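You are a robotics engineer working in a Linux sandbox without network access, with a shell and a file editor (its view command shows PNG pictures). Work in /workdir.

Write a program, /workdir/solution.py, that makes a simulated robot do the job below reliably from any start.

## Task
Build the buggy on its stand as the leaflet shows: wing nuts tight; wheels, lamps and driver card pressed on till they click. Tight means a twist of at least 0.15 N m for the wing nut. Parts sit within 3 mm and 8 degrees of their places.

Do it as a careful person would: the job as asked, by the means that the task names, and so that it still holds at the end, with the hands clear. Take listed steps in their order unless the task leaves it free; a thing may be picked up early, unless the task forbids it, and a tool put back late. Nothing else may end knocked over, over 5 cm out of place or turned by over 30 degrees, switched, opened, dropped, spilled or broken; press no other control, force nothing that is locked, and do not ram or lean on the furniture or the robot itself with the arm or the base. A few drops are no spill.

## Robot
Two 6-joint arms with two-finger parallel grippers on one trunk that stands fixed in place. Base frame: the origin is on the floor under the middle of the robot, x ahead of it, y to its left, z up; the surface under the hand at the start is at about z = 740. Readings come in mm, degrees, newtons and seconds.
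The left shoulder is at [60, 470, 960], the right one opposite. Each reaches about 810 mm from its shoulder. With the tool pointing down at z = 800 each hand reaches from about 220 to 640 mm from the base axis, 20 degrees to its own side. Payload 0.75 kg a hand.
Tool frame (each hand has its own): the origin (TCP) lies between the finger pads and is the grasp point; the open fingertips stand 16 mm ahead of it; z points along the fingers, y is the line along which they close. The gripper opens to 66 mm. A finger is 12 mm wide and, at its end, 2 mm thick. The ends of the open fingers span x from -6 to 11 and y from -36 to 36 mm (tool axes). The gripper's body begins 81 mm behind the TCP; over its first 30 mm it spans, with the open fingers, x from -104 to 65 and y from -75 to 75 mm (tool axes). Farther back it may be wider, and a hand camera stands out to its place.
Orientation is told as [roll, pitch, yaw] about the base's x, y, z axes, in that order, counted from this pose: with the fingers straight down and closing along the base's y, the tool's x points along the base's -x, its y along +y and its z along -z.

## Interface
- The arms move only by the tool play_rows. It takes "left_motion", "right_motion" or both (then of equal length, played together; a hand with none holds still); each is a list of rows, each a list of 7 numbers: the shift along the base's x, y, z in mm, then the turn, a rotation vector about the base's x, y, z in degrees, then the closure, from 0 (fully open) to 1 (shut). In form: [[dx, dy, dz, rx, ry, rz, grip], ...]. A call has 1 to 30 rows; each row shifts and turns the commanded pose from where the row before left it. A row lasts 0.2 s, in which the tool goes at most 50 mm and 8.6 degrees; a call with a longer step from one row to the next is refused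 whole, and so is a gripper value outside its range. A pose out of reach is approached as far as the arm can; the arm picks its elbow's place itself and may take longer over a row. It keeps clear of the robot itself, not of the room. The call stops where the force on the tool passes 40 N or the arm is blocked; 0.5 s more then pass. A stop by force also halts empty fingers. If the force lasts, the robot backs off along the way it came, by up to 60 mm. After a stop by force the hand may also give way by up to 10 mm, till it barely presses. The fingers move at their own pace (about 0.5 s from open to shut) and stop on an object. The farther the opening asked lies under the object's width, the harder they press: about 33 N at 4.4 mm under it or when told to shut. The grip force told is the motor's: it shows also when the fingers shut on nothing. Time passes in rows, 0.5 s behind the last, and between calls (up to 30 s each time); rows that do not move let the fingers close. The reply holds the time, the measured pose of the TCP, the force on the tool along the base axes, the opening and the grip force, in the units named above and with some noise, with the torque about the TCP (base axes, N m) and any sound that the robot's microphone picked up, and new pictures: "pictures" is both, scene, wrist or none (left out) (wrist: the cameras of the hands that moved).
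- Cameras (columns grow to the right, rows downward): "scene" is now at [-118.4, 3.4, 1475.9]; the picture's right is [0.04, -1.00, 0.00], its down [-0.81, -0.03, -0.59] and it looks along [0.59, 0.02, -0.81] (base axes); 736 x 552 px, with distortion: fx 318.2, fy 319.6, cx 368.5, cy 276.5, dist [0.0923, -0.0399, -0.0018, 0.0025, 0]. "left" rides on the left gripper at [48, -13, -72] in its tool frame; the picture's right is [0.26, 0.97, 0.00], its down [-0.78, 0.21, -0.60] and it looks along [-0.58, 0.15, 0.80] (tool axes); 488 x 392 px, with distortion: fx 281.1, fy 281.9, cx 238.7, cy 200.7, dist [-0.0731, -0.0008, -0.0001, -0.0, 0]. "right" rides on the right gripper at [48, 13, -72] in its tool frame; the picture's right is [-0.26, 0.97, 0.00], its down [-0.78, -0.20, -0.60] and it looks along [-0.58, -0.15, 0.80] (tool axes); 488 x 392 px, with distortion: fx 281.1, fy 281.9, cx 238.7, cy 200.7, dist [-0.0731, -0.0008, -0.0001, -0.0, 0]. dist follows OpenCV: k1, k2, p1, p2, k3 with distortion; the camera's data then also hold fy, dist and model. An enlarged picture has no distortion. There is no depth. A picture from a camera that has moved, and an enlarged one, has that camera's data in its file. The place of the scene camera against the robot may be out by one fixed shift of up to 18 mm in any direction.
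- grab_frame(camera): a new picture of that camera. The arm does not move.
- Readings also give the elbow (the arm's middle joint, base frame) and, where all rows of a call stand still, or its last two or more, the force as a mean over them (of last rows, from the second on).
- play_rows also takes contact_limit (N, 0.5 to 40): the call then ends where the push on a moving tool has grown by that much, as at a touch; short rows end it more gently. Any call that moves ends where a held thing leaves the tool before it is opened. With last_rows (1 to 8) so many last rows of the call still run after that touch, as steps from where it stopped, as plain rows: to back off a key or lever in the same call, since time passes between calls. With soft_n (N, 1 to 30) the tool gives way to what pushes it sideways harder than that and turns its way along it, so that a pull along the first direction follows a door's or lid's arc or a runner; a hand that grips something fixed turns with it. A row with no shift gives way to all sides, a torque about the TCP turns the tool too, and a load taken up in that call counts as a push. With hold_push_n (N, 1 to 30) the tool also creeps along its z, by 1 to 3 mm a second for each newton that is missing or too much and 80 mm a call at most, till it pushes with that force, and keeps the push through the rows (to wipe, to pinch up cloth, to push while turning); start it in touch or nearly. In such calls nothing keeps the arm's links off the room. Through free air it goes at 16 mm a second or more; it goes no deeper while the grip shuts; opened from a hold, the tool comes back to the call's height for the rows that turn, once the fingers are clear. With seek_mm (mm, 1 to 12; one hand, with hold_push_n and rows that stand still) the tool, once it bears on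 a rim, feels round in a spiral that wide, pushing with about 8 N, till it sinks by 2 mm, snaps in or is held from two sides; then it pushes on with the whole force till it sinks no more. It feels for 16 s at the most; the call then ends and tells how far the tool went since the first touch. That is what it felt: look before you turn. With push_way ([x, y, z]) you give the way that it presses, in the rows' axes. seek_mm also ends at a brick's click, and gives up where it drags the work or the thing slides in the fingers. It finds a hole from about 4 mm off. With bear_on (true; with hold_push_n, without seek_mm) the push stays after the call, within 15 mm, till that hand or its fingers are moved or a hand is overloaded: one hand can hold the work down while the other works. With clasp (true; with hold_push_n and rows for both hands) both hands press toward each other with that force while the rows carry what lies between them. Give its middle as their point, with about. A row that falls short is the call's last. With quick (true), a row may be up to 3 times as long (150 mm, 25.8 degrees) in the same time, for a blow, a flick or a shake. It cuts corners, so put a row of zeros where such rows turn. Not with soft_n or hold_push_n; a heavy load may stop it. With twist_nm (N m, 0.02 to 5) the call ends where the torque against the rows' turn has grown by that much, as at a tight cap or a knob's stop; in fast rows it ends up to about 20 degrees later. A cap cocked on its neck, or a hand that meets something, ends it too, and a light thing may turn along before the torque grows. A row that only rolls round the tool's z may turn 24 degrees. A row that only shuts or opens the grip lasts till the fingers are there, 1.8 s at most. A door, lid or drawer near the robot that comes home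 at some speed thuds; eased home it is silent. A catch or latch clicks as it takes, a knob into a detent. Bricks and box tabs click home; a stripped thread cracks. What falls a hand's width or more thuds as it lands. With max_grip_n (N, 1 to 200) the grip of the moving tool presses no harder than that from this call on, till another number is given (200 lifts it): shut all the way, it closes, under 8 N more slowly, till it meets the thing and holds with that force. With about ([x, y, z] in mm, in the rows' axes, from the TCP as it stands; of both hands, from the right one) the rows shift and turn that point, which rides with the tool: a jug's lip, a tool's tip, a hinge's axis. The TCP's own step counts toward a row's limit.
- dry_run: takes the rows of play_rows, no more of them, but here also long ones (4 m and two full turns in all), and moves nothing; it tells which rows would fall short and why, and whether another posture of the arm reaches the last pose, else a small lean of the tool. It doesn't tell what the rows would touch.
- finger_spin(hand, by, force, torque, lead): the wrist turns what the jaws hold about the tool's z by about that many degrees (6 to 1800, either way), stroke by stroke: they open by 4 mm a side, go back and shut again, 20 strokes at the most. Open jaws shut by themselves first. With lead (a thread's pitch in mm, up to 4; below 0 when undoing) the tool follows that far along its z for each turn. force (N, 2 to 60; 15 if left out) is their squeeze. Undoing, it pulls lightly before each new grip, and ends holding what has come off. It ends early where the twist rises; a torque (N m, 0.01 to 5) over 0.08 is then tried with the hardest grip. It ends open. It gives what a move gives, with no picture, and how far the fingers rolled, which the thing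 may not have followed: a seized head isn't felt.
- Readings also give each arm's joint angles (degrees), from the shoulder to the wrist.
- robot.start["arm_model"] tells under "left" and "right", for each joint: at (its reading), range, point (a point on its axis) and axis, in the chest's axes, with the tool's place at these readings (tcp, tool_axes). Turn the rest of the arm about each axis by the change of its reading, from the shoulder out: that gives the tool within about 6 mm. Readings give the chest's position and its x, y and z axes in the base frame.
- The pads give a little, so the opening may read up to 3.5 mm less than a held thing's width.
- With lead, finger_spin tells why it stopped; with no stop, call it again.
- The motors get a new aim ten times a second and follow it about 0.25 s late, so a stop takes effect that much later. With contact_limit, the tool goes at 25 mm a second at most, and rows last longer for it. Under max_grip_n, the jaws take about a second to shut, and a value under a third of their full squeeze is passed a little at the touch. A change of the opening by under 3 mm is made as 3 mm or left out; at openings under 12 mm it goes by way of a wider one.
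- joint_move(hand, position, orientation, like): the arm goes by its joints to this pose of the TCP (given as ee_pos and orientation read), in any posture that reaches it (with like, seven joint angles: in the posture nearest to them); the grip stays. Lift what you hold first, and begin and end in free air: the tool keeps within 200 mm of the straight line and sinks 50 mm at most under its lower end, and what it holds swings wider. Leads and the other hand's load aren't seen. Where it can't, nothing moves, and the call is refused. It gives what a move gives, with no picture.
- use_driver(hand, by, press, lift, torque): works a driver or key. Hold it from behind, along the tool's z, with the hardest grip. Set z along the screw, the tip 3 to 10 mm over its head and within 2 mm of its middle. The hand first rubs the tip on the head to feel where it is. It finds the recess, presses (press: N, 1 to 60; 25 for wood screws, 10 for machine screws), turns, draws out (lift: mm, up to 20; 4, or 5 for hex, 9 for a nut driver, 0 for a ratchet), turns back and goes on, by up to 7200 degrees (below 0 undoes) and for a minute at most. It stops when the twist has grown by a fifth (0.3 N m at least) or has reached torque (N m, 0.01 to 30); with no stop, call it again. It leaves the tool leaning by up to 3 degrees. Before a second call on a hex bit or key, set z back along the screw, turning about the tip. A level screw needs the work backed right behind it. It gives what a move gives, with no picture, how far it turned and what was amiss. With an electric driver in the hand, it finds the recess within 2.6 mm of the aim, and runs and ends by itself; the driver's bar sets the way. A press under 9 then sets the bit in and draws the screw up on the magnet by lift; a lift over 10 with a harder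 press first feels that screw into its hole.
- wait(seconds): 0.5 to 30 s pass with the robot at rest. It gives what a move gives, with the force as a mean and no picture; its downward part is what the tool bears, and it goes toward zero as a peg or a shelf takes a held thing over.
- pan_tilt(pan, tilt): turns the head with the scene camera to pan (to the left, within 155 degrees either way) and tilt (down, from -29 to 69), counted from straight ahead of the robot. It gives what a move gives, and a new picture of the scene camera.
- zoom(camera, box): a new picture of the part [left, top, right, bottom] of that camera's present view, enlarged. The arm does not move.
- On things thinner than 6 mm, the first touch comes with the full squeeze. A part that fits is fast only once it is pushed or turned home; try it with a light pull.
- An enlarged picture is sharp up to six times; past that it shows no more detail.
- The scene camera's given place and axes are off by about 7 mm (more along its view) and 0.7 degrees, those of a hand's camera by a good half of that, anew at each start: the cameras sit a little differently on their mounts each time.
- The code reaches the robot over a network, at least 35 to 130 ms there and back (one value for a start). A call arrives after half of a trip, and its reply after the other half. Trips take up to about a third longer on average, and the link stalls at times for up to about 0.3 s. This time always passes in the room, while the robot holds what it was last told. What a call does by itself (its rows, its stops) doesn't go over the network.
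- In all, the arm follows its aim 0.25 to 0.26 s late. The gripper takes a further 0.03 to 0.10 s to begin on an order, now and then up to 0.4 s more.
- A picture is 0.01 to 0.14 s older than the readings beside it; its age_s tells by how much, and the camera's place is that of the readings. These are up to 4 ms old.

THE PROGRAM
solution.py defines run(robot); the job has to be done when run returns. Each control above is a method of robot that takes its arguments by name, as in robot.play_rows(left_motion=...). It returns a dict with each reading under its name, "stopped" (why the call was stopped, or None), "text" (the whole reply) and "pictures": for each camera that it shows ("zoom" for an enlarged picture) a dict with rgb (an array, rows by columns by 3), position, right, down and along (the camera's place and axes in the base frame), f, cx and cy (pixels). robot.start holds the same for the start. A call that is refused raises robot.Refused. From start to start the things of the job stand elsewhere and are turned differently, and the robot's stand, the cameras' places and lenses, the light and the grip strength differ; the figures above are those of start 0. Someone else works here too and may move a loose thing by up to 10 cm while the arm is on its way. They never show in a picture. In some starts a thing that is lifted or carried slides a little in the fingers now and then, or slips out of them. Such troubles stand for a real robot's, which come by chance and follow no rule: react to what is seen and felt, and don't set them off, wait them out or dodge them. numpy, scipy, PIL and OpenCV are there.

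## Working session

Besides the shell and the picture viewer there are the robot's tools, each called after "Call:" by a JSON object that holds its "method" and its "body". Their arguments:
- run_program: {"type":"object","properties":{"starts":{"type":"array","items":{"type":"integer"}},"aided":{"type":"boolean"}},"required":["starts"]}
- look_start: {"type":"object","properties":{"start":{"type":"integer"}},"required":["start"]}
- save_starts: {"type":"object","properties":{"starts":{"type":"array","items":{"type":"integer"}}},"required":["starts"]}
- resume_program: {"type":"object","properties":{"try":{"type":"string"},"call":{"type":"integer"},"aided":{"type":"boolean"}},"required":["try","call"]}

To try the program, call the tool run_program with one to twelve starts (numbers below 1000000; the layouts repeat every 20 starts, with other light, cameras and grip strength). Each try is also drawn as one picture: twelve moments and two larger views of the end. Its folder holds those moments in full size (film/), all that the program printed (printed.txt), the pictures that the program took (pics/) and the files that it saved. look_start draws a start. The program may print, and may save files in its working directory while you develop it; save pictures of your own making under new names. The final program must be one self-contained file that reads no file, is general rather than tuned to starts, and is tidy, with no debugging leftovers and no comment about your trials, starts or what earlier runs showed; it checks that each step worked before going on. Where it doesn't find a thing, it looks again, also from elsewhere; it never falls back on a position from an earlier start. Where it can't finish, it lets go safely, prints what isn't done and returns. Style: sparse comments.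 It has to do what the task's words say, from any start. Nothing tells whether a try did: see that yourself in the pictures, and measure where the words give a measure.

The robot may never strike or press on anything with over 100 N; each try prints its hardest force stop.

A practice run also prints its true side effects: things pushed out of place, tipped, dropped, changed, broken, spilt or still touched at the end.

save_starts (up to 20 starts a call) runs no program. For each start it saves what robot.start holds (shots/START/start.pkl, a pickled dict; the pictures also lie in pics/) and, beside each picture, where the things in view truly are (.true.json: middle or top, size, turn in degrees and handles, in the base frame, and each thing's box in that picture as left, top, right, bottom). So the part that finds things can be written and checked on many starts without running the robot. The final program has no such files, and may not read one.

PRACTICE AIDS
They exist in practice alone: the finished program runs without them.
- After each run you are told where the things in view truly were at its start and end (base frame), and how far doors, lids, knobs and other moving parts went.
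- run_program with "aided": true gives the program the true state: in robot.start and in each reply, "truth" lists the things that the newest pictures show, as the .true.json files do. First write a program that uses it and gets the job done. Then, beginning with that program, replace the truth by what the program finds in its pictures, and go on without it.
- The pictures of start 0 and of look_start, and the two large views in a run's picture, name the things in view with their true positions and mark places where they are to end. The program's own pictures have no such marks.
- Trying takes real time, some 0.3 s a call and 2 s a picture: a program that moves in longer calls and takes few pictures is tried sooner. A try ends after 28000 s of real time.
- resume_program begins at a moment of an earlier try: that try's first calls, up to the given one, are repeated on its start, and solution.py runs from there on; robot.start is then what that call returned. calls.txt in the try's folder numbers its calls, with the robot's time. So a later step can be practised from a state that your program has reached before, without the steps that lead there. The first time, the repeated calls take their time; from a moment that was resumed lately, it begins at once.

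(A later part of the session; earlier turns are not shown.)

```bash
cd /workdir && cat src/30_vision.py; cat lib.py | head -80; cat show.py crop.py
```

```text
# ---------------------------------------------------------------- vision

# Brightness counts for less than hue, so that shadows make weak edges.
TONE = np.array([[0.29, 0.29, 0.29], [0.71, 0.0, -0.71], [-0.41, 0.82, -0.41]])
BLACK = 14.0


def camera_pose(pic):
    u, _, vt = np.linalg.svd(np.array([pic['right'], pic['down'], pic['along']], float).T)
    return pose(pic['position'], u @ vt)


class View:
    """A picture without distortion, and the pose T of its camera."""

    def __init__(self, pic, T=None):
        rgb = np.ascontiguousarray(pic['rgb'])
        self.h, self.w = rgb.shape[:2]
        self.f, self.c = float(pic['f']), vec(pic['cx'], pic['cy'])
        self.valid = np.ones((self.h, self.w), np.uint8)
        if pic.get('dist') is not None:
            K = np.array([[self.f, 0, self.c[0]], [0, pic.get('fy', self.f), self.c[1]], [0, 0, 1]])
            new = np.array([[self.f, 0, self.c[0]], [0, self.f, self.c[1]], [0, 0, 1]])
            maps = cv2.initUndistortRectifyMap(K, vec(*pic['dist']), None, new, (self.w, self.h), cv2.CV_32FC1)
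            rgb = cv2.remap(rgb, *maps, cv2.INTER_CUBIC, borderMode=cv2.BORDER_REPLICATE)
            self.valid = cv2.remap(self.valid, *maps, cv2.INTER_NEAREST)
        self.rgb = rgb
        self.smooth = cv2.GaussianBlur(rgb.astype(np.float32), (0, 0), 0.8)
        self.T = camera_pose(pic) if T is None else T

    def project(self, P):
        Q = (np.asarray(P, float) - self.T[:3, 3]) @ self.T[:3, :3]
        return Q[..., :2] * self.f / np.maximum(Q[..., 2:], 1e-3) + self.c, Q[..., 2]

    def rays(self, uv):
        D = np.c_[(np.atleast_2d(uv) - self.c) / self.f, np.ones(len(np.atleast_2d(uv)))]
        return D / np.linalg.norm(D, axis=1)[:, None] @ self.T[:3, :3].T

    def on_level(self, uv, z):
        D = self.rays(uv)
        return self.T[:3, 3] + D * ((z - self.T[2, 3]) / D[:, 2])[:, None]

    def inside(self, uv, margin=0):
        return ((uv >= margin) & (uv <= vec(self.w, self.h) - 1 - margin)).all(-1)

    def sample(self, uv):
        uv = np.asarray(uv, np.float32)
        return cv2.remap(self.smooth, uv[..., 0], uv[..., 1], cv2.INTER_LINEAR, borderMode=cv2.BORDER_REPLICATE)


class Edges:
    """Visible edge points of the movers in a view, and how well each fits at every sideways offset."""

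    def __init__(self, view, movers, others, reach, count):
        self.view, self.n = view, 0
        eye = view.T[:3, 3]
        rows = []
        for k, (s, T) in enumerate(movers):
            to = apply(inv(T), eye) - s.a
            f1, f2 = (to * s.n1).sum(1) > 0, (to * s.n2).sum(1) > 0
            i = np.nonzero(np.where(s.smooth, f1 != f2, f1 | f2))[0]
            rows.append(np.c_[apply(T, s.a[i]), apply(T, s.b[i]), s.trust[i], s.line[i], np.full(len(i), k), i])
        E = np.concatenate(rows)
        (ua, za), (ub, zb) = view.project(E[:, :3]), view.project(E[:, 3:6])
        keep = (za > 15) & (zb > 15) & (view.inside(ua) | view.inside(ub) | view.inside((ua + ub) / 2))
        E, along = E[keep], (ub - ua)[keep]
        length = np.linalg.norm(along, axis=1)
        share = length * np.where(E[:, 7], 0.5, 1.0)
        if share.sum() < 30:
            return
        ends = np.cumsum(share)
        gap = max(2.5, ends[-1] / (2 * count))
        at = np.arange(gap / 2, ends[-1], gap)
        i = np.searchsorted(ends, at)
        part = 1 - (ends[i] - at) / share[i]
        E, tangent = E[i], along[i] / length[i, None]
        P = E[:, :3] + (E[:, 3:6] - E[:, :3]) * part[:, None]
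        uv, depth = view.project(P)
        normal = tangent[:, ::-1] * (1, -1)
        line = E[:, 7] > 0
        off = np.where(line, 3.0, 1.3)[:, None] * normal
        dist, colour, who = cast(movers + others, eye, view.rays(np.r_[uv, uv - off, uv + off]))
        n = len(P)
        tone = np.log(colour + BLACK) @ TONE.T
        expect = tone[2 * n:] - tone[n:2 * n]
        strength = np.linalg.norm(expect, axis=1)
        own = (who[n:2 * n] == E[:, 8]) | (who[2 * n:] == E[:, 8])
        shiny = np.array([s.shiny for s, _ in movers])[E[:, 8].astype(int)]
        keep = view.inside(uv, 3) & own & (dist[:n] > np.linalg.norm(P - eye, axis=1) - 0.4)
        keep &= np.where(line, (strength < 0.05) & (depth < 2.2 * view.f), (strength > 0.1) | shiny)
        keep[keep] = view.valid[uv[keep, 1].astype(int), uv[keep, 0].astype(int)] > 0
        self.n = int(keep.sum())
        if not self.n:
            return
        self.P, self.uv, self.normal, self.line = P[keep], uv[keep], normal[keep], line[keep]
        self.owner, self.edge, self.part = E[keep, 8].astype(int), E[keep, 9].astype(int), part[keep]
        self.reach = reach
        self.shiny = shiny[keep]
        strength[keep] = np.where(self.shiny, np.where(who[n:2 * n] == who[2 * n:], 0.4, 0.55)[keep], strength[keep])
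        self.weight = E[keep, 6] * np.where(self.line, 0.8, np.minimum(1, strength[keep] / 0.55) ** 2)
        self.rate(tangent[keep], expect[keep], strength[keep], depth[keep])

    def rate(self, tangent, expect, strength, depth):
        steps = np.arange(-self.reach - 4, self.reach + 5)
        grid = self.uv[:, None] + steps[:, None] * self.normal[:, None]
        rgb = sum(self.view.sample(grid + t * tangent[:, None]) for t in (-1.5, 0, 1.5)) / 3 + BLACK
        way = expect / np.maximum(strength, 1e-6)[:, None]
        log = np.log(rgb)
        jump = (log[:, 6:-2] - log[:, 2:-6]) @ TONE.T
        good = np.einsum('nsc,nc->ns', jump, way)
        size = np.linalg.norm(jump, axis=2) + 1e-6
        score = np.minimum(1, np.maximum(good, 0) / np.clip(0.45 * strength, 0.1, 0.5)[:, None]) * (good / size) ** 2
        mix = (way @ TONE)[:, None] / (rgb[:, 6:-2] + rgb[:, 2:-6])
        d = rgb[:, 2:] - rgb[:, :-2]
        left, mid, right = [(d[:, 2 + j:d.shape[1] - 4 + j] * mix).sum(2) for j in range(3)]
        if self.shiny.any():
            # Bare metal may look bright or dark.
            score[self.shiny] = np.minimum(1, size[self.shiny] / 0.4)
            slope = np.linalg.norm((d / (rgb[:, 2:] + rgb[:, :-2]) ** 0.5)[self.shiny] @ TONE.T, axis=2)
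            left[self.shiny], mid[self.shiny], right[self.shiny] = [slope[:, 2 + j:slope.shape[1] - 4 + j] for j in range(3)]
        if self.line.any():
            grey = log[self.line] @ vec(0.45, 0.4, 0.15)
            m = grey.shape[1]
            wide = (self.view.f / depth[self.line] > 3)[:, None]
            rise = np.where(wide, grey[:, 4:-4] - np.maximum(grey[:, :-8], grey[:, 8:]),
                            grey[:, 4:-4] - np.maximum(grey[:, 2:-6], grey[:, 6:-2]))
            score[self.line] = np.clip((rise - 0.008) / 0.04, 0, 1)
            left[self.line], mid[self.line], right[self.line] = [grey[:, 3 + j:m - 5 + j] for j in range(3)]
        peak = (mid >= left) & (mid > right) & self.view.inside(grid[:, 4:-4], 1)
        self.score = np.where(peak, score, 0).astype(np.float32)
        self.offset = steps[4:-4] + np.clip(0.5 * (right - left) / np.maximum(2 * mid - left - right, 1e-9), -0.5, 0.5)

    def slopes(self):
        """Sideways picture motion of each point, in pixels for a shift along the world's axes."""
        v = self.view
        Q = (self.P - v.T[:3, 3]) @ v.T[:3, :3]
        return np.c_[self.normal, -(self.normal * Q[:, :2]).sum(1) / Q[:, 2]] * (v.f / Q[:, 2:]) @ v.T[:3, :3].T

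    def jacobian(self, about):
        g = self.slopes()
        return np.c_[g, np.cross(self.P - about, g) * RAD]


def search(score, weight, J, start, rng):
    """The best of many guesses z (in prior deviations) for edges that move by J (z - start)."""
    reach = score.shape[1] // 2
    rows = np.arange(len(J))[:, None] * (2 * reach + 3)
    scale = np.sqrt((J ** 2).sum(1) @ weight / weight.sum())
    best, size = start[None], np.eye(6)
    _, sv, vt = np.linalg.svd(J * np.sqrt(weight / weight.sum())[:, None], full_matrices=False)
    for blur, guesses in ((max(scale / 4, 1.5), 1500), (max(scale / 8, 1.2), 900), (max(scale / 16, 1.0), 900), (1.0, 600)):
        k = np.exp(-0.5 * (np.arange(-reach, reach + 1)[:, None] - np.arange(-reach, reach + 1)) ** 2 / blur ** 2)
        soft = np.minimum(score @ k.astype(np.float32), 1)
        soft = np.pad((soft - soft.mean(1, keepdims=True)) * weight[:, None].astype(np.float32), ((0, 0), (1, 1))).ravel()
        for _ in range(2):
            z = np.r_[best, best[rng.integers(len(best), size=guesses)] + rng.normal(size=(guesses, 6)) @ size]
            at = np.clip(np.rint(J @ (z - start).T), -reach - 1, reach + 1).astype(int) + reach + 1
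            value = soft[rows + at].sum(0) / weight.sum() - 0.004 * (z ** 2).sum(1)
            best = z[np.argsort(-value)[:12]]
            size = np.minimum(0.7, 0.8 * blur / np.maximum(sv, 1e-9))[:, None] * vt
    return best[0]


class Fit:
    def __init__(self, M, quality=0.0, points=0, cov=None):
        self.M, self.quality, self.points, self.cov = M, quality, points, cov


def track(views, movers, others, about, prior, count=500, wide=True, z=np.zeros(6)):
    """The motion M of the movers that best lays their edges on the views; prior is a covariance root."""
    rng = np.random.default_rng(0)
    fit = Fit(np.eye(4), cov=prior @ prior.T)
    for stage in range(0 if wide else 1, 3):
        d = prior @ z
        M = motion(d, about)
        moved = [(s, M @ T) for s, T in movers]
        reach = 6
        if stage == 0:
            eye = views[0].T[:3, 3]
            far = max(40.0, min(norm(apply(T, s.centre) - eye) for s, T in movers))
            arm = min(max(norm(apply(T, s.centre) - about) + s.radius for s, T in movers), far)
            sway = np.abs(prior[:3]).max() + np.abs(prior[3:]).max() * RAD * arm
            reach = int(np.clip(3 * sway * max(v.f for v in views) / far, 8, 90))
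        found = [e for e in (Edges(v, moved, others, reach, count) for v in views) if e.n]
        if sum(e.n for e in found) < 12:
            return fit
        J = np.concatenate([e.jacobian(about + d[:3]) for e in found]) @ prior
        score, offset, weight = [np.concatenate([getattr(e, k) for e in found]) for k in ('score', 'offset', 'weight')]
        start = z.copy()
        if stage == 0:
            z = search(score, weight, J, start, rng)
        rows = np.arange(len(J))
        for width in ((3.0, 2.0, 1.5), (2.5, 1.5, 1.0, 1.0), (1.2, 0.9, 0.8))[stage]:
            miss = offset - (J @ (z - start))[:, None]
            pull = score * np.exp(-0.5 * (miss / width) ** 2)
            pick = pull.argmax(1)
            w = pull[rows, pick] * weight
            # Errors of neighbouring points are alike, so many points count as few.
            w = w * min(1.0, 60 / max(w.sum(), 1e-6)) / 0.6 ** 2
            H = J.T @ (J * w[:, None]) + np.eye(6)
            z = z + np.linalg.solve(H, J.T @ (w * miss[rows, pick]) - z)
        met = (score * np.exp(-0.5 * (miss / 1.5) ** 2)).max(1)
        fit = Fit(motion(prior @ z, about), float(met @ weight / weight.sum()), float(weight.sum()),
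                  prior @ np.linalg.inv(H) @ prior.T)
    return fit
import glob,os,sys
sys.path.insert(0,'/workdir')
import dev
for _f in sorted(glob.glob('/workdir/src/*.py')):
    exec(compile(open(_f).read(),_f,'exec'))
import pickle
from tools_m import montage
np.set_printoptions(precision=2,suppress=True,linewidth=170)
def overlay(v,movers,others=(),scale=1,count=1500):
    im=cv2.resize(v.rgb[...,::-1],None,fx=scale,fy=scale,interpolation=cv2.INTER_CUBIC)
    e=Edges(v,list(movers),list(others),4,count)
    if e.n:
        met=(e.score*np.exp(-.5*(e.offset/1.5)**2)).max(1)
        for p,m in zip(e.uv,met):
            cv2.circle(im,tuple(int(round(((x+.5)*scale-.5)*16)) for x in p),12,(0,255,0) if m>.4 else (0,0,255),-1,cv2.LINE_AA,4)
    return im
def render(v,things):
    uv=np.stack(np.meshgrid(np.arange(v.w),np.arange(v.h)),-1).reshape(-1,2).astype(float)
    return cast(things,v.T[:3,3],v.rays(uv))[1].reshape(v.h,v.w,3).astype(np.uint8)[...,::-1].copy()
def ortho(v,x0,x1,y0,y1,z,s):
    xs=np.arange(x1,x0,-1/s);ys=np.arange(y1,y0,-1/s)
    P=np.stack(np.broadcast_arrays(xs[:,None],ys[None,:],z),-1).astype(float)
    uv=v.project(P)[0].astype(np.float32)
    return cv2.remap(v.rgb[...,::-1],uv[...,0],uv[...,1],cv2.INTER_CUBIC)
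def lastrun(s=None):
    return sorted(glob.glob('/workdir/runs/*_start%s'%('*' if s is None else s)))[-1]
def loadpic(f):
    import json
    d=json.load(open(f[:-4]+'.json')); d['rgb']=cv2.imread(f)[...,::-1].copy(); return d

def loadsnap(f):
    d=pickle.load(open(f,'rb'))
    v=View(dict(rgb=cv2.imdecode(d['png'],1)[...,::-1],f=d['f'],cx=d['c'][0],cy=d['c'][1]),d['T'])
    return v,[(eval(n),T) for n,T in d['movers']],[(eval(n),T) for n,T in d['others']]
def moves(run):
    out=[]
    with open(glob.glob('/workdir/runs/'+run+'*')[0]+'/moves.pkl','rb') as f:
        while True:
            try: m=pickle.load(f)
            except EOFError: return out
            m['qa']=inverse(m['side'],m['aims'])[0]; J=forward(m['side'],m['after'])[1]
            m['tau']=-(J[:3].T@m['F']/RAD/1000+J[3:].T@m['M']); m['gap']=m['qa'][-1]-m['after']; out.append(m)
def scatter(series,w=460,h=300,title=''):
    im=np.full((h,w,3),255,np.uint8); from plot import COL
    xs=np.concatenate([s[0] for s in series]);ys=np.concatenate([s[1] for s in series])
    x0,x1,y0,y1=*np.percentile(xs,(.3,99.7)),*np.percentile(ys,(.3,99.7))
    def ticks(a,b):
        st=10**np.floor(np.log10((b-a)/2+1e-9)); st*=5 if (b-a)/st>14 else 2 if (b-a)/st>7 else 1
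        return np.arange(np.ceil(a/st)*st,b,st)
    fx=lambda x:35+(x-x0)/(x1-x0+1e-9)*(w-45); fy=lambda y:h-18-(y-y0)/(y1-y0+1e-9)*(h-28)
    for y in ticks(y0,y1): cv2.line(im,(30,int(fy(y))),(w,int(fy(y))),(225,225,225)); cv2.putText(im,'%g'%round(y,3),(0,int(fy(y))+3),0,.33,(0,0,0))
    for x in ticks(x0,x1): cv2.line(im,(int(fx(x)),0),(int(fx(x)),h-14),(225,225,225)); cv2.putText(im,'%g'%round(x,3),(int(fx(x))-8,h-3),0,.33,(0,0,0))
    for k,(x,y) in enumerate(series):
        for a,b in zip(x,y): cv2.circle(im,(int(fx(a)*16),int(fy(b)*16)),24,COL[k%6],-1,cv2.LINE_AA,4)
    cv2.putText(im,title,(40,14),0,.5,(0,0,0)); return im
def ck(path):
    return dev.load('/workdir/runs/'+path,None,globals())[0]
# show.py RUNDIR first last [tagfilter] [cols] [width] [raw]
from lib import *
d=glob.glob('/workdir/runs/'+sys.argv[1]+'*')[0]; a,b=int(sys.argv[2]),int(sys.argv[3]); tag=sys.argv[4] if len(sys.argv)>4 else ''
fs=[f for f in sorted(glob.glob(d+'/dbg/*.pkl')) if a<=int(os.path.basename(f)[:4])<=b and any(t in os.path.basename(f) for t in tag.split(','))]
w=int(sys.argv[6]) if len(sys.argv)>6 else 488; ims=[]
for f in fs:
    v,m,o=loadsnap(f); ims.append(overlay(v,m if 'raw' not in sys.argv else m[:1],o,scale=w/v.w,count=700) if 'raw' not in sys.argv else cv2.resize(v.rgb[...,::-1],None,fx=w/v.w,fy=w/v.w,interpolation=cv2.INTER_CUBIC))
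montage(ims,int(sys.argv[5]) if len(sys.argv)>5 else 4,'/workdir/tmp/a.png',labels=[os.path.basename(f)[:-4] for f in fs]); print(len(ims))
# crop.py RUN first last tags half(px) zoom cols : crops round the first mover, raw | overlay
from lib import *
d=glob.glob('/workdir/runs/'+sys.argv[1]+'*')[0]; a,b=int(sys.argv[2]),int(sys.argv[3]); tag=sys.argv[4]; h=int(sys.argv[5]); k=float(sys.argv[6])
fs=[f for f in sorted(glob.glob(d+'/dbg/*.pkl')) if a<=int(os.path.basename(f)[:4])<=b and any(t in os.path.basename(f) for t in tag.split(','))]
ims=[];L=[]
for f in fs:
    v,m,o=loadsnap(f); c=v.project(apply(m[0][1],m[0][0].centre))[0]*k
    for im in ([cv2.resize(v.rgb[...,::-1],None,fx=k,fy=k,interpolation=cv2.INTER_CUBIC)] if 'one' not in sys.argv else [])+([overlay(v,m,o,scale=k,count=1500)] if 'raw' not in sys.argv else []):
        ims.append(cv2.getRectSubPix(im,(int(2*h*k),)*2,tuple(map(float,c)))); L.append(os.path.basename(f)[:-4])
montage(ims,int(sys.argv[7]),'/workdir/tmp/a.png',labels=L); print(len(ims),v.w,v.f)
```

```bash
cd /workdir/runs/034_start6 && awk '$1>=700 && $1<=760' log.txt | grep -vE " (look|key|chassis) " | cut -c1-220; echo ......; awk '$1>=846 && $1<=920' log.txt | grep -vE " (look|key|chassis) " | cut -c1-220
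```

```text
701 1125s SOUND ['snap']
701 1125s push 12 gone [-1.2 4.5 2.7] F [5.2 -18.8 -3.9] (array([ 0.3,  3.5, 26.4]), array([0.78195368, 0.26252055, 0.28652363]))
706 1131s CHECKPOINT in front right wheel real 2164
707 1131s PLACED front right wheel [-0.0 0.3 -0.5 -0.5 -2.4 -0.3] out [-0.3] 0.72 118.87
707 1131s CHECKPOINT DONE front right wheel took 47 real 2165
707 1131s leg bumper left 6.87 True lean 37.52 open 37.63 [0.0 0.0 1.0]
710 1142s part bumper [2.3 0.3 -0.0 0.0 0.0 4.3] 0.59 73.03 0
710 1142s part bumper [0.9 -0.5 -0.0 0.0 0.0 4.3] 0.61 73.23 0.03
712 1145s part bumper [-0.9 -1.5 -0.1 0.0 0.0 0.2] 0.50 97.74 0
717 1150s pinch off [-0.8 -0.9 -1.2 -0.1 0.2 0.1]
718 1151s width 16.80 21.63
720 1153s TROUBLE the bumper was not caught
726 1162s survey [('driver card', 0.72), ('lamp', 0.91), ('lamp', 0.77), ('flag mast', 0.8), ('_', 0.59), ('_', 0.48), ('battery', 0.61), ('_', 0.61), ('bumper', 0.5), ('_', 0.46)] LACKING []
726 1162s leg bumper left 10.48 True lean 37.53 open 37.63 [0.0 0.0 1.0]
728 1175s part bumper [6.3 -0.3 -0.1 0.0 0.0 -0.1] 0.56 79.65 0
728 1175s part bumper [6.9 0.0 -0.1 0.0 0.1 -0.2] 0.57 76.64 0.03
730 1178s part bumper [-0.1 -0.3 -0.1 0.0 -0.0 0.1] 0.51 97.13 0
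734 1182s pinch off [0.3 0.4 -0.5 -0.0 -0.1 -0.2]
735 1183s width 17.00 21.63
737 1185s TROUBLE the bumper was not caught
743 1194s survey [('driver card', 0.72), ('lamp', 0.91), ('lamp', 0.77), ('flag mast', 0.8), ('_', 0.61), ('_', 0.45), ('battery', 0.61), ('_', 0.61), ('bumper', 0.55), ('_', 0.52), ('_', 0.47)] LACKING []
743 1194s leg bumper left 5.50 True lean 22.57 open 34.00 [0.0 0.0 1.0]
745 1206s part bumper [1.8 -2.9 0.1 0.1 -0.2 -0.1] 0.82 96.68 0
747 1207s part bumper [-0.2 0.4 0.1 0.0 -0.2 0.1] 0.79 138.56 0
751 1211s pinch off [-0.3 -0.6 -0.1 -0.2 0.2 0.1]
752 1212s width 17.00 18.00
754 1214s load [-0.2 0.2 -0.4 0.2 -0.3 -0.1] 0.74 137.46
756 1221s load [0.2 0.1 -0.3 -0.4 0.2 -0.1] 0.76 202.31
756 1221s    seen aside [-7.8 -0.1 0.0] h [21.5 21.0] turn [0.5 -0.4 0.1] F [-3.4 1.9 2.8]
757 1222s    glide aside [-1.7 2.0 0.0] h [4.9 4.7] turn [0.2 -0.5 0.1] F [-4.8 2.7 2.9]
758 1222s load [0.0 0.1 0.0 -0.5 -0.0 -0.0] 0.71 199.85
758 1222s    seen aside [-1.8 2.2 0.0] h [4.9 4.6] turn [0.3 -0.9 0.2] F [-4.8 2.7 2.9]
759 1224s    creep aside [0.3 0.6 0.0] h [0.5 0.1] turn [0.3 -0.8 0.2] F [-6.7 5.0 2.3]
760 1224s    stroke aside [0.9 0.1 0.0] h [-2.1 -2.4] turn [0.3 -0.8 0.3] F [-5.3 3.6 3.1]
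......
846 1344s PLACED right lamp [1.2 0.0 -2.1 -0.3 -0.0 -0.0] out [-2.1] 0.82 56.00
846 1344s CHECKPOINT DONE right lamp took 74 real 2461
846 1344s leg driver card right 11.26 False lean 1.11 open 46.20 [0.0 0.0 1.0]
849 1354s part driver card [2.2 -0.1 -1.5 3.6 2.6 0.4] 0.54 231.62 0
849 1354s part driver card [2.3 -0.1 -1.6 4.4 2.3 0.5] 0.55 224.75 0.03
851 1356s part driver card [0.2 -0.3 -0.8 -0.5 2.3 0.1] 0.60 248.03 0
853 1358s pinch off [0.4 -0.7 0.3 -0.4 0.1 -0.3]
854 1359s width 18.70 30.20
856 1362s TROUBLE the driver card was not caught
862 1368s survey [('driver card', 0.73), ('flag mast', 0.79), ('_', 0.59), ('battery', 0.61), ('_', 0.6)] LACKING []
862 1368s leg driver card right 11.29 False lean 8.66 open 46.20 [0.0 0.0 1.0]
864 1380s part driver card [3.8 -1.8 1.1 -5.3 -1.1 -0.0] 0.69 236.77 0
864 1380s part driver card [3.5 -1.4 -4.4 2.1 -0.5 0.1] 0.70 207.96 0.03
866 1382s part driver card [0.2 0.4 0.8 -2.5 -1.6 0.3] 0.63 273.03 0
868 1384s pinch off [0.4 0.3 -0.2 -0.1 0.1 0.2]
869 1385s width 24.00 30.20
871 1388s TROUBLE the driver card was not caught
877 1396s survey [('driver card', 0.74), ('flag mast', 0.79), ('_', 0.59), ('battery', 0.6), ('_', 0.6)] LACKING []
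877 1396s leg driver card right 11.58 False lean 1.35 open 46.20 [0.0 0.0 1.0]
879 1405s part driver card [1.9 0.1 -1.5 3.8 2.4 0.5] 0.50 240.63 0
879 1405s part driver card [3.5 -1.5 -4.8 -1.4 2.7 -0.3] 0.55 197.61 0.03
881 1407s part driver card [0.3 -0.2 -0.3 3.0 -0.5 0.4] 0.62 250.12 0
886 1412s pinch off [0.5 -1.4 0.0 -0.1 0.0 -0.0]
887 1413s width 28.80 30.20
889 1414s load [0.3 -0.4 0.2 -0.3 -0.8 -0.1] 0.47 262.19
889 1414s load [0.3 -0.4 0.2 -0.4 -0.9 -0.1] 0.47 263.66
891 1418s load [-0.2 0.0 0.2 -0.3 -0.1 0.1] 0.51 260.54
891 1418s load [-0.2 0.0 0.3 -0.4 -0.1 0.1] 0.51 260.50
895 1422s part driver card [0.7 0.7 -0.1 -2.0 1.6 -0.2] 0.50 210.00 0
895 1422s part driver card [0.7 0.7 -0.2 -2.3 2.0 -0.2] 0.50 209.17 0.03
895 1422s leg driver card left 7.00 True lean 37.17 open 46.20 [0.0 0.0 1.0]
898 1433s part driver card [-0.8 -0.1 -0.0 0.1 0.0 -1.1] 0.00 233.52 0
898 1433s part driver card [51.4 31.2 0.2 1.7 -0.9 53.7] 0.50 116.22 0.10
900 1437s part driver card [-0.4 0.6 0.0 -0.0 -0.0 0.1] 0.00 154.99 0
900 1437s part driver card [51.1 31.5 0.2 -0.9 -0.5 52.8] 0.43 120.83 0.10
900 1437s TROUBLE the driver card is not where it was
905 1444s survey [('driver card', 0.62), ('flag mast', 0.8), ('_', 0.59), ('battery', 0.6), ('_', 0.6)] LACKING []
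905 1444s leg driver card right 11.29 False lean 7.61 open 35.20 [0.0 0.0 1.0]
907 1453s part driver card [0.4 0.2 0.5 1.5 -0.8 0.3] 0.41 240.44 0
909 1455s part driver card [0.1 0.1 -0.3 1.0 1.6 0.2] 0.48 231.46 0
914 1460s pinch off [1.1 -2.0 0.2 -0.3 0.0 -0.1]
915 1461s width 21.60 30.20
917 1464s TROUBLE the driver card was not caught
917 1464s GIVEN UP driver card
918 1466s CHECKPOINT DONE driver card took 122 real 2645
919 1467s slide [118.0 -15.4 0.0] left 2.04 lean 22.00 56 [0.0 0.0 1.0]
```

```bash
cd /workdir && ./r show.py 034_start6 707 756 part,held 4 488 >/dev/null && cp tmp/a.png tmp/b.png && ./r show.py 034_start6 846 917 part,held 4 488
```

```text
12
```

View /workdir/tmp/b.png

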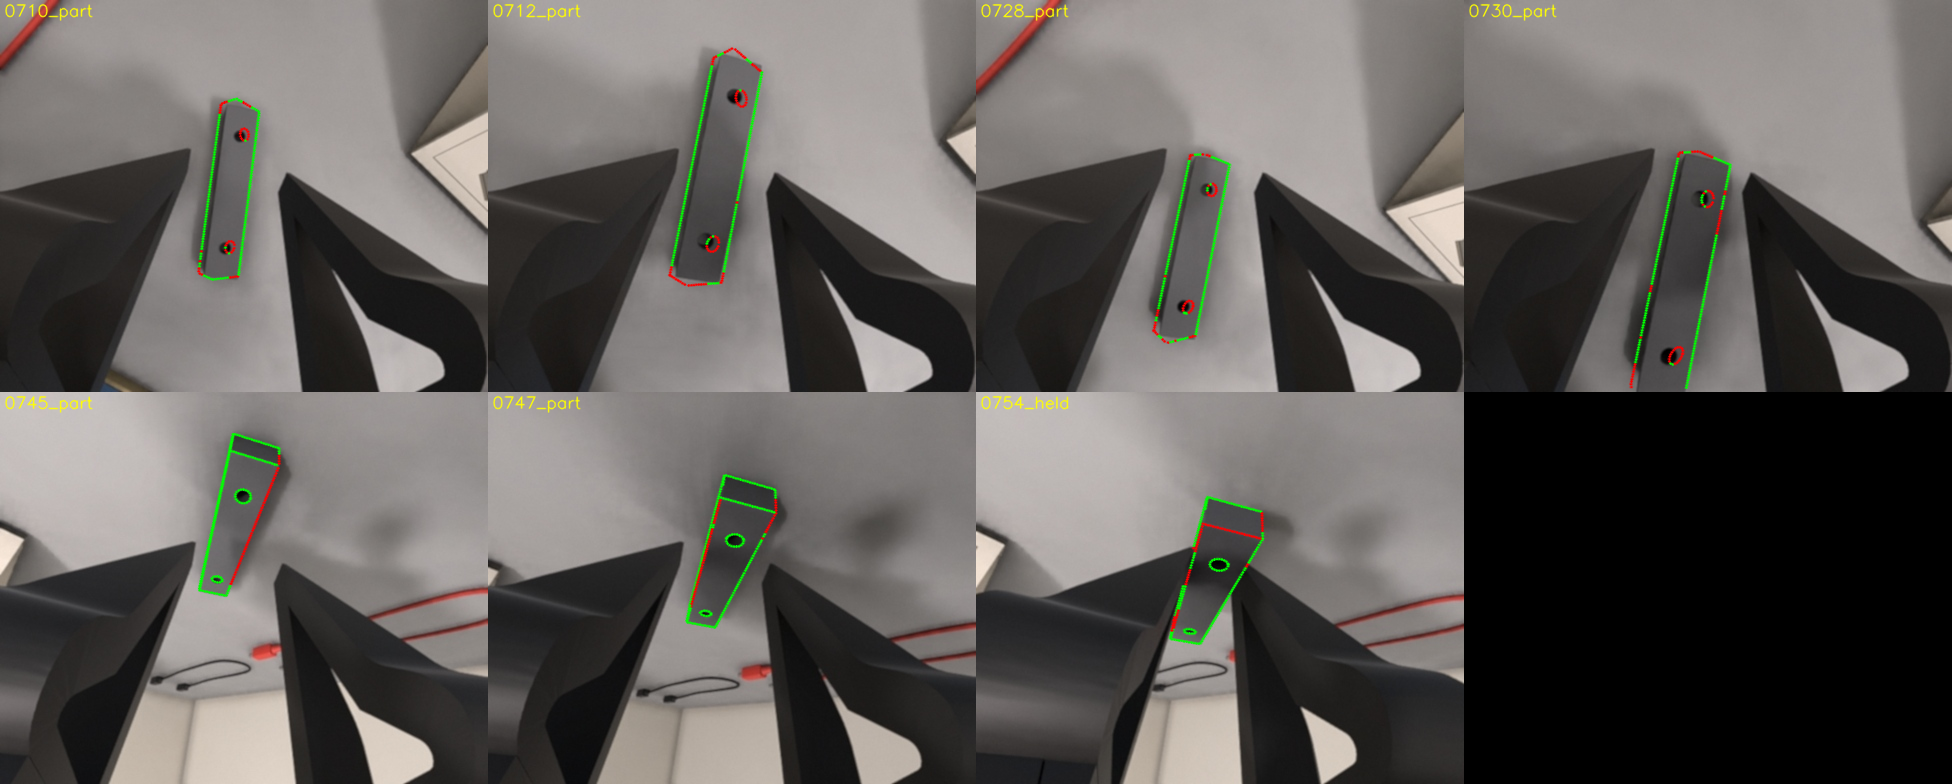

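View /workdir/tmp/a.png

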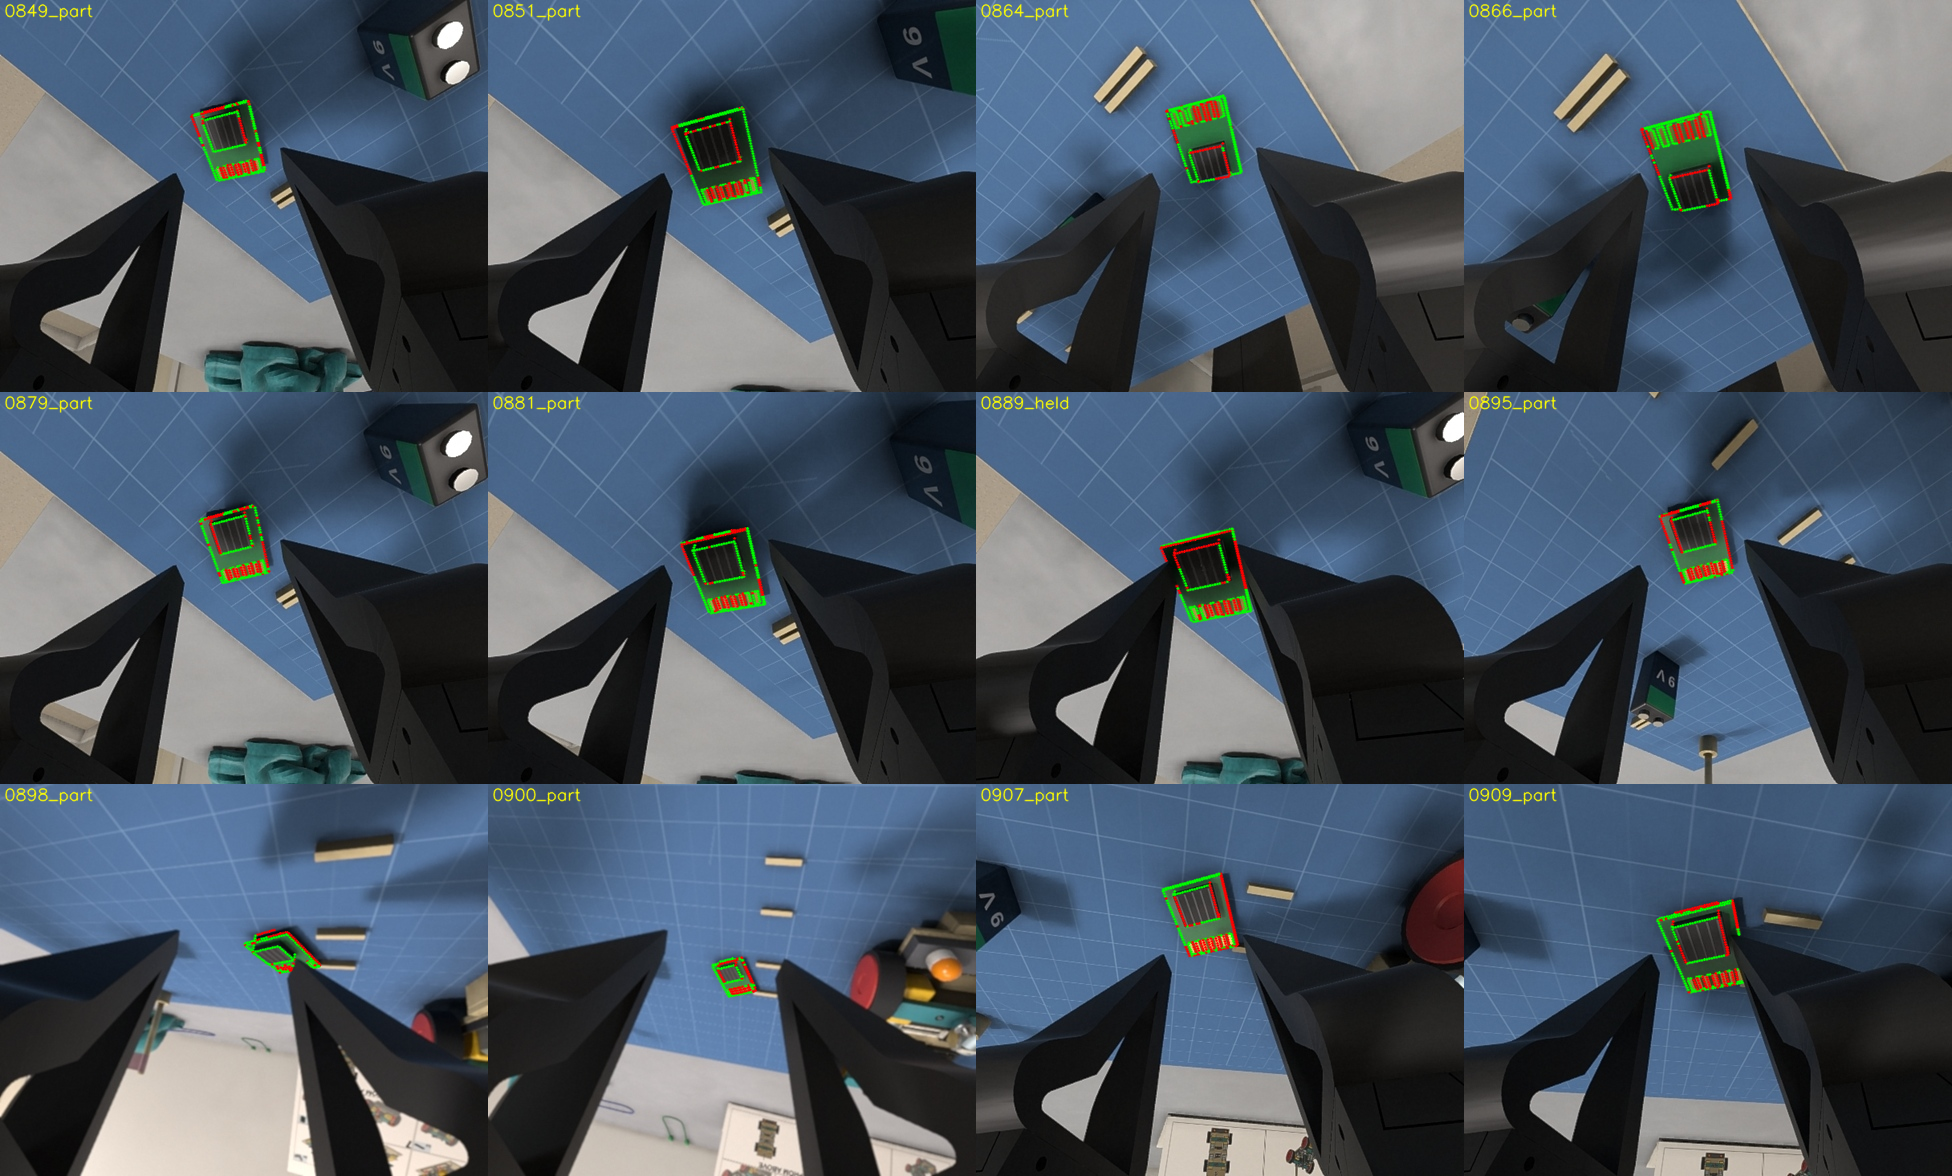

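```bash
cd /workdir && ./r crop.py 034_start6 846 917 part,held 62 3 6 && cat src/50_find.py
```

```text
24 488 246.9
# ---------------------------------------------------------------- finding things

def tones(rgb):
    return np.log(np.asarray(rgb, np.float32) + np.float32(BLACK)) @ TONE.T.astype(np.float32)


def mosaic(pics):
    """One view from enlarged pictures that the same camera took without moving."""
    f = max(p['f'] for p in pics)
    spans = [(f / p['f'], vec(p['cx'], p['cy']), vec(*p['rgb'].shape[1::-1])) for p in pics]
    centre = np.max([c * k for k, c, _ in spans], 0)
    size = tuple(int(n) for n in centre + np.max([(wh - c) * k for k, c, wh in spans], 0))
    rgb, valid = np.zeros(size[::-1] + (3,), np.uint8), np.zeros(size[::-1], np.uint8)
    for p, (k, c, _) in zip(pics, spans):
        A = np.c_[np.eye(2) * k, centre - c * k]
        here = cv2.warpAffine(np.ones(p['rgb'].shape[:2], np.uint8), A, size, flags=cv2.INTER_NEAREST) > 0
        rgb[here] = cv2.warpAffine(np.ascontiguousarray(p['rgb']), A, size, borderMode=cv2.BORDER_REPLICATE)[here]
        valid[here] = 1
    view = View(dict(pics[0], rgb=rgb, f=f, cx=centre[0], cy=centre[1]))
    view.valid = valid
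    return view


def mat_pose(view):
    """The board's pose in the frame of the view, from the largest blue patch; None if there is no such patch."""
    tone = tones(view.smooth)
    blue = (tone[..., 1] < -0.2) & (np.abs(tone[..., 2]) < 0.25 * -tone[..., 1])
    blue = cv2.morphologyEx(blue.astype(np.uint8), cv2.MORPH_OPEN, np.ones((3, 3), np.uint8))
    outlines = cv2.findContours(blue, cv2.RETR_EXTERNAL, cv2.CHAIN_APPROX_SIMPLE)[0]
    if not outlines:
        return None
    P = view.on_level(max(outlines, key=cv2.contourArea)[:, 0].astype(float), MAT_HEIGHT)
    centre, size, yaw = cv2.minAreaRect(P[:, :2].astype(np.float32))
    if np.abs(np.sort(size) / (2 * MAT) - 1).max() > 0.15:
        return None
    return pose((*centre, MAT_HEIGHT), rot(Z * ((yaw + (90 if size[0] > size[1] else 0) + 90) % 180 - 90)))


def heights(things, xy, sign=1):
    """The level of the things' top (or, with sign -1, underside) at these places."""
    eye = vec(*xy.mean(0), sign * 1e6)
    rays = np.c_[xy, np.zeros(len(xy))] - eye
    rays /= np.linalg.norm(rays, axis=1)[:, None]
    return eye[2] + rays[:, 2] * cast(things, eye, rays)[0]


def lying(kind, rest, at, yaw):
    return pose(at, about_z(yaw)) @ kind.rests[rest]


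def settle(kind, T, things):
    """The pose in which a part let go near T comes to lie on the things, and whether it lies on one level."""
    centre = apply(T, kind.shape.solids[0].centre)
    rest = max(kind.rests, key=lambda R: R[2, :3] @ T[2, :3])
    up = T[:3, :3] @ rest[2, :3]
    T = motion(np.r_[0, 0, 0, unit(np.cross(up, Z)) * angle(up, Z)], centre) @ T
    T = shifted(T, -Z * apply(T, kind.shape.points)[:, 2].min())
    if kind is MAST and T[2, 2] > 0.9:
        return T, True
    t = np.arange(-kind.shape.radius, kind.shape.radius, 1.5)
    xy = np.stack(np.meshgrid(t, t), -1).reshape(-1, 2) + apply(T, kind.shape.centre)[:2]
    under = heights([(kind.shape, T)], xy, -1)
    xy, under = xy[under < 1e3], under[under < 1e3]
    floor = np.maximum(heights(things, xy), TABLE_Z)
    rise, arms = floor - under, xy - centre[:2]
    low = floor[under < 1.5]
    if np.ptp(low) < 0.5 and rise.max() < low.max() + 0.1:
        return shifted(T, Z * low.max()), True
    best = linprog([1, 0, 0], -np.c_[np.ones(len(xy)), arms], -rise, bounds=[(None, None), (-0.3, 0.3), (-0.3, 0.3)]).x
    return motion(np.r_[0, 0, best[0], best[2] / RAD, -best[1] / RAD, 0], centre * (1, 1, 0)) @ T, False


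def leeway(kind, level, shift, turn):
    """How a part at rest may differ from its pose."""
    tip = 2.0 if kind in (NUT, CARD, MAST) else 0.15
    return spread((shift, shift, 0.1), (tip, tip, turn)) if level else spread((shift, shift, 1.0), (2.5, 2.5, turn))


class Finder:
    """Tells parts in a view by their colours, against the things that are already known."""

    def __init__(self, view, known, near, radius):
        self.view, self.known, self.maps = view, list(known), {}
        scale = view.f / norm(view.T[:3, 3] - near)
        self.step = step = max(1, int(scale / 0.62))
        self.scale = scale / step
        self.tone = tones(view.smooth[::step, ::step])
        self.uv = np.stack(np.meshgrid(np.arange(0, view.w, step), np.arange(0, view.h, step)), -1).astype(float)
        size = self.tone.shape[:2]
        self.rays = view.rays(self.uv.reshape(-1, 2))
        self.depth, colour, who = cast(self.known, view.T[:3, 3], self.rays)
        colour[who < 0] = TABLE
        expect = tones(colour).reshape(*size, 3)
        seen = (view.valid[::step, ::step] > 0) & (who >= 0).reshape(size)
        self.floor = view.on_level(self.uv.reshape(-1, 2), 0).reshape(*size, 3)
        self.field = (self.rays[:, 2] < -0.2).reshape(size) & (np.linalg.norm(self.floor[..., :2] - near[:2], axis=-1) < radius)
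        flats = [seen & (np.abs(colour - c).sum(1) < 1).reshape(size) for c in (BLUE, TABLE)]
        off, rim = self.tone - expect, (np.abs(self.floor[..., :2]) < MAT + 45).all(-1)
        casts = [np.median(off[m & rim], 0) for m in flats if (m & rim).sum() > 200] or [np.zeros(3)]
        self.tone -= casts[-1]
        expect[flats[0]] += casts[0] - casts[-1]
        off = self.tone - expect
        plain = ((flats[0] | flats[1]) & (np.abs(off) < (0.4, 0.1, 0.07)).all(-1)).astype(np.float32)
        self.tone[..., 0] -= cv2.blur(off[..., 0] * plain, (61, 61)) / (cv2.blur(plain, (61, 61)) + 0.02)
        self.usual = np.zeros(size, np.float32)
        for shift in ((0, 0), (1, 0), (-1, 0), (0, 1), (0, -1)):
            off = self.tone - np.roll(expect, shift, (0, 1))
            shade = np.clip(-off[..., 0], 0, None)
            width = np.where(flats[0] | flats[1], 1.0, 2.0)
            misfit = (off[..., 1] ** 2 / (0.07 + 0.1 * shade) ** 2 + off[..., 2] ** 2 / 0.05 ** 2) / width ** 2
            light = 12 / width ** 2 * np.exp(-0.5 * (off[..., 0] / 0.07 / width) ** 2) + 0.4 * np.exp(-(shade / 0.8) ** 2) * (shade > 0)
            self.usual = np.maximum(self.usual, light * np.exp(-0.5 * misfit))
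        self.usual[~seen] = 1.0

    def likeness(self, colour):
        """For each pixel, the chance that it shows this colour and not what is known to be there."""
        key = tuple(colour)
        if key not in self.maps:
            want = tones(colour * 0.85)
            width = vec(0.38, 0.1, 0.06) + vec(0, 0.2, 0.14) * norm(want[1:])
            self.maps[key] = np.exp((self.tone - want) ** 2 @ (-0.5 / width ** 2).astype(np.float32))
        return self.maps[key] / (self.maps[key] + self.usual + 0.04)

    def stencil(self, kind, T):
        """Points on the seen side of a part, with their colours, and points just outside its outline."""
        eye, centre, r = self.view.T[:3, 3], apply(T, kind.shape.centre), kind.shape.radius + 5
        ahead = unit(centre - eye)
        u = unit(np.cross(ahead, self.view.T[:3, 0]))
        gap = max(1.2, r / 22)
        t = np.arange(-r, r, gap)
        plane = (centre + t[:, None, None] * u + t[:, None] * np.cross(ahead, u)).reshape(-1, 3)
        rays = (plane - eye) / np.linalg.norm(plane - eye, axis=1)[:, None]
        dist, colour, who = cast([(kind.shape, T)], eye, rays, shade=0)
        away = cv2.distanceTransform((who < 0).reshape(len(t), -1).astype(np.uint8), cv2.DIST_L2, 3).ravel() * gap
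        inner, outer = np.nonzero((who == 0) & (colour.max(1) > 30))[0], np.nonzero((away > 2) & (away < 2.3 + 1.3 * gap))[0]
        inner, outer = [i[np.linspace(0, len(i) - 1, min(n, len(i))).astype(int)] for i, n in ((inner, 80), (outer, 50))]
        return eye + rays[inner] * dist[inner, None], colour[inner], plane[outer]

    def layers(self, kind):
        colours = np.unique([s.colour for s in kind.shape.solids if s.colour.max() > 30], axis=0)
        stack = np.array([self.likeness(c) for c in colours])
        blend = np.minimum(1, stack.sum(0))
        return colours, np.concatenate([0.88 * stack + 0.12 * blend, [1 - blend]])

    def match(self, layers, inner, colour, outer):
        """How well stencils, given as points in the world, lie on the picture: 1 at best."""
        colours, stack = layers
        which = np.r_[np.abs(colour[:, None] - colours).sum(2).argmin(1), np.full(outer.shape[-2], len(colours))]
        uv = np.rint(self.view.project(np.concatenate([inner, outer], -2))[0] / self.step).astype(int)
        value = stack[which, np.clip(uv[..., 1], 0, stack.shape[1] - 1), np.clip(uv[..., 0], 0, stack.shape[2] - 1)]
        members = which[:, None] == np.arange(len(stack))
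        counts = members.sum(0)
        means = value @ members / np.maximum(counts, 1)
        return np.exp(np.log(0.05 + means[..., :-1]) @ counts[:-1] / max(len(colour), 1)) * (0.25 + 0.75 * means[..., -1] ** 2)

    def spots(self, kind, layers, count):
        """Pixels where the body of such a part may be."""
        x, y = apply(inv(dict(self.known)[TABLE_TOP]), self.floor).transpose(2, 0, 1)[:2]
        reach = (x > -MAT[0] - 55) & (x < MAT[0] + np.where(abs(y) > 270, 130, 35)) & (abs(y) < MAT[1] + 200)
        reach = self.field & (reach | (np.abs(self.floor[..., :2]) < MAT + 20).all(-1))
        r = int(kind.shape.radius * self.scale)
        colours, stack = layers
        share = (self.stencil(kind, kind.rests[-1])[1][:, None] == colours).all(2).mean(0)
        tint = np.exp(sum(w * np.log(cv2.blur(layer, (r | 1,) * 2) + 0.01) for w, layer in zip(share, stack)))
        tint = cv2.GaussianBlur((tint * cv2.blur(stack[-1], (4 * r | 1,) * 2) ** 3).astype(np.float32), (0, 0), r / 4) * reach
        size = np.sort(kind.shape.his[0] - kind.shape.los[0])[1] * self.scale
        body, found = cv2.blur(1 - stack[-1], (int(0.6 * size) | 1,) * 2), []
        body[(self.uv / self.step % max(1, round(size / 7))).any(-1)] = 0
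        for _ in range(count + 7):
            away = np.linalg.norm(self.uv - self.uv.reshape(-1, 2)[tint.argmax()], axis=-1) / self.step
            here = (away < r + 2) & (body > 0.3) & reach
            found.append(self.uv[here][np.argsort(-body[here])[:150]])
            tint[away < r + 2] = 0
        return np.concatenate(found)

    def guesses(self, kind, layers, uv):
        """The likeliest poses for a part of this kind, best first."""
        found, eye = [], self.view.T[:3, 3]
        for rest, R in enumerate(kind.rests):
            height = apply(R, kind.shape.solids[0].centre)[2]
            floor = np.maximum(heights(self.known[:1], self.view.on_level(uv, height)[:, :2]), TABLE_Z).clip(max=0)
            at = self.view.on_level(uv, height + floor) - Z * height
            if kind is MAST and R[2, 2] > 0.9:
                at = MAST_HOLDER[None]
            bearing = np.arctan2(at[:, 1] - eye[1], at[:, 0] - eye[0])
            middle = np.argsort(bearing)[len(at) // 2]
            spins = Rotation.from_rotvec(np.outer(bearing[middle] - bearing, Z)).as_matrix()
            upright = [S for S in kind.twins if R[2, :3] @ S[:3, :3] @ R[2, :3] > 0.99]
            for yaw in np.arange(0, 360 / len(upright), 15 if kind.shape.radius < 40 else 7.5):
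                inner, colour, outer = self.stencil(kind, lying(kind, rest, at[middle], yaw))
                value = self.match(layers, (inner - at[middle]) @ spins + at[:, None], colour,
                                   (outer - at[middle]) @ spins + at[:, None])
                for _ in range(5):
                    i = value.argmax()
                    found.append((value[i], rest, at[i], yaw + (bearing[i] - bearing[middle]) / RAD))
                    value[np.linalg.norm(at - at[i], axis=1) < 14] = 0
        found.sort(key=lambda g: -g[0])
        return [(v, lying(kind, rest, at, yaw)) for v, rest, at, yaw in found if v > max(0.15, 0.4 * found[0][0])]

    def judge(self, kind, layers, T):
        """How sure it is that a part lies near T, and the pose that fits best."""
        eye = self.view.T[:3, 3]
        steps = np.linspace(-1, 1, 17)
        for size in (0.3, 0.3, 0.12):
            S, level = settle(kind, T, self.known)
            old, new = apply(T, kind.shape.centre), apply(S, kind.shape.centre)
            centre = old + (old - eye) * (new[2] - old[2]) / (old[2] - eye[2])
            T = shifted(S, centre - new)
            inner, colour, outer = self.stencil(kind, T)
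            best, reach = np.zeros(3), size * (kind.shape.radius + 5)
            for way in [vec(*a[:2] * reach, 0) for a in T[:3, :3].T if abs(a[2]) < 0.8] + [Z * 10]:
                moves = best + np.outer(steps, way)
                spins = Rotation.from_rotvec(np.outer(-moves[:, 2] * RAD, Z)).as_matrix()
                at = centre + moves[:, None] * (1, 1, 0)
                value = self.match(layers, (inner - centre) @ spins + at, colour, (outer - centre) @ spins + at)
                best = moves[(value - 0.01 * steps ** 2).argmax()]
            T = motion(vec(*best[:2], 0, 0, 0, best[2]), centre) @ T
        T, level = settle(kind, T, self.known)
        fit = track([self.view], [(kind.shape, T)], self.known, apply(T, kind.shape.centre), leeway(kind, level, 1.5, 5), 120)
        T = fit.M @ T
        return math.sqrt(self.match(layers, *self.stencil(kind, T)) * (0.2 + 0.8 * fit.quality)), T

    def take(self, kind, T):
        """Counts a found part among the known things."""
        self.known.append((kind.shape, T))
        covered = cast([(kind.shape, T)], self.view.T[:3, 3], self.rays)[2].reshape(self.usual.shape) == 0
        self.usual[cv2.dilate(covered.astype(np.uint8), np.ones((3, 3), np.uint8)) > 0] = 8

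    def find(self, kind, count, but=(), least=0.45):
        """The poses of up to `count` parts of this kind, the surest first, but none at the points given."""
        layers = self.layers(kind)
        uv = self.spots(kind, layers, count + len(but))
        guesses = self.guesses(kind, layers, uv) if len(uv) else []
        judged, apart = [], max(14.0, 0.7 * kind.shape.radius)
        taken = list(but) + [apply(T, shape.centre) for shape, T in self.known if shape is kind.shape]
        while guesses and len(judged) < count + 3:
            spot = apply(guesses[0][1], kind.shape.centre)
            here = [norm(apply(T, kind.shape.centre) - spot) < apart for _, T in guesses]
            rivals = []
            for (value, T), same in zip(guesses, here):
                if same and value > 0.65 * guesses[0][0] and len(rivals) < 6 and all(kind.turn(T, U) > 20 for U in rivals):
                    rivals.append(T)
            judged.append(max((self.judge(kind, layers, T) for T in rivals), key=lambda j: j[0]))
            guesses = [g for g, same in zip(guesses, here) if not same]
        found = []
        self.last = getattr(self, 'last', [])  #dev
        for sure, T in sorted(judged, key=lambda j: -j[0]):
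            centre = apply(T, kind.shape.centre)
            if len(found) < count and sure > least and all(norm(centre - p) > 0.8 * apart for p in taken):
                self.take(kind, T)
                found.append(T)
                taken.append(centre)
                self.last.append((kind.name, sure))  #dev
            elif sure > 0.42: self.last.append(('_', sure))  #dev
        return found
```

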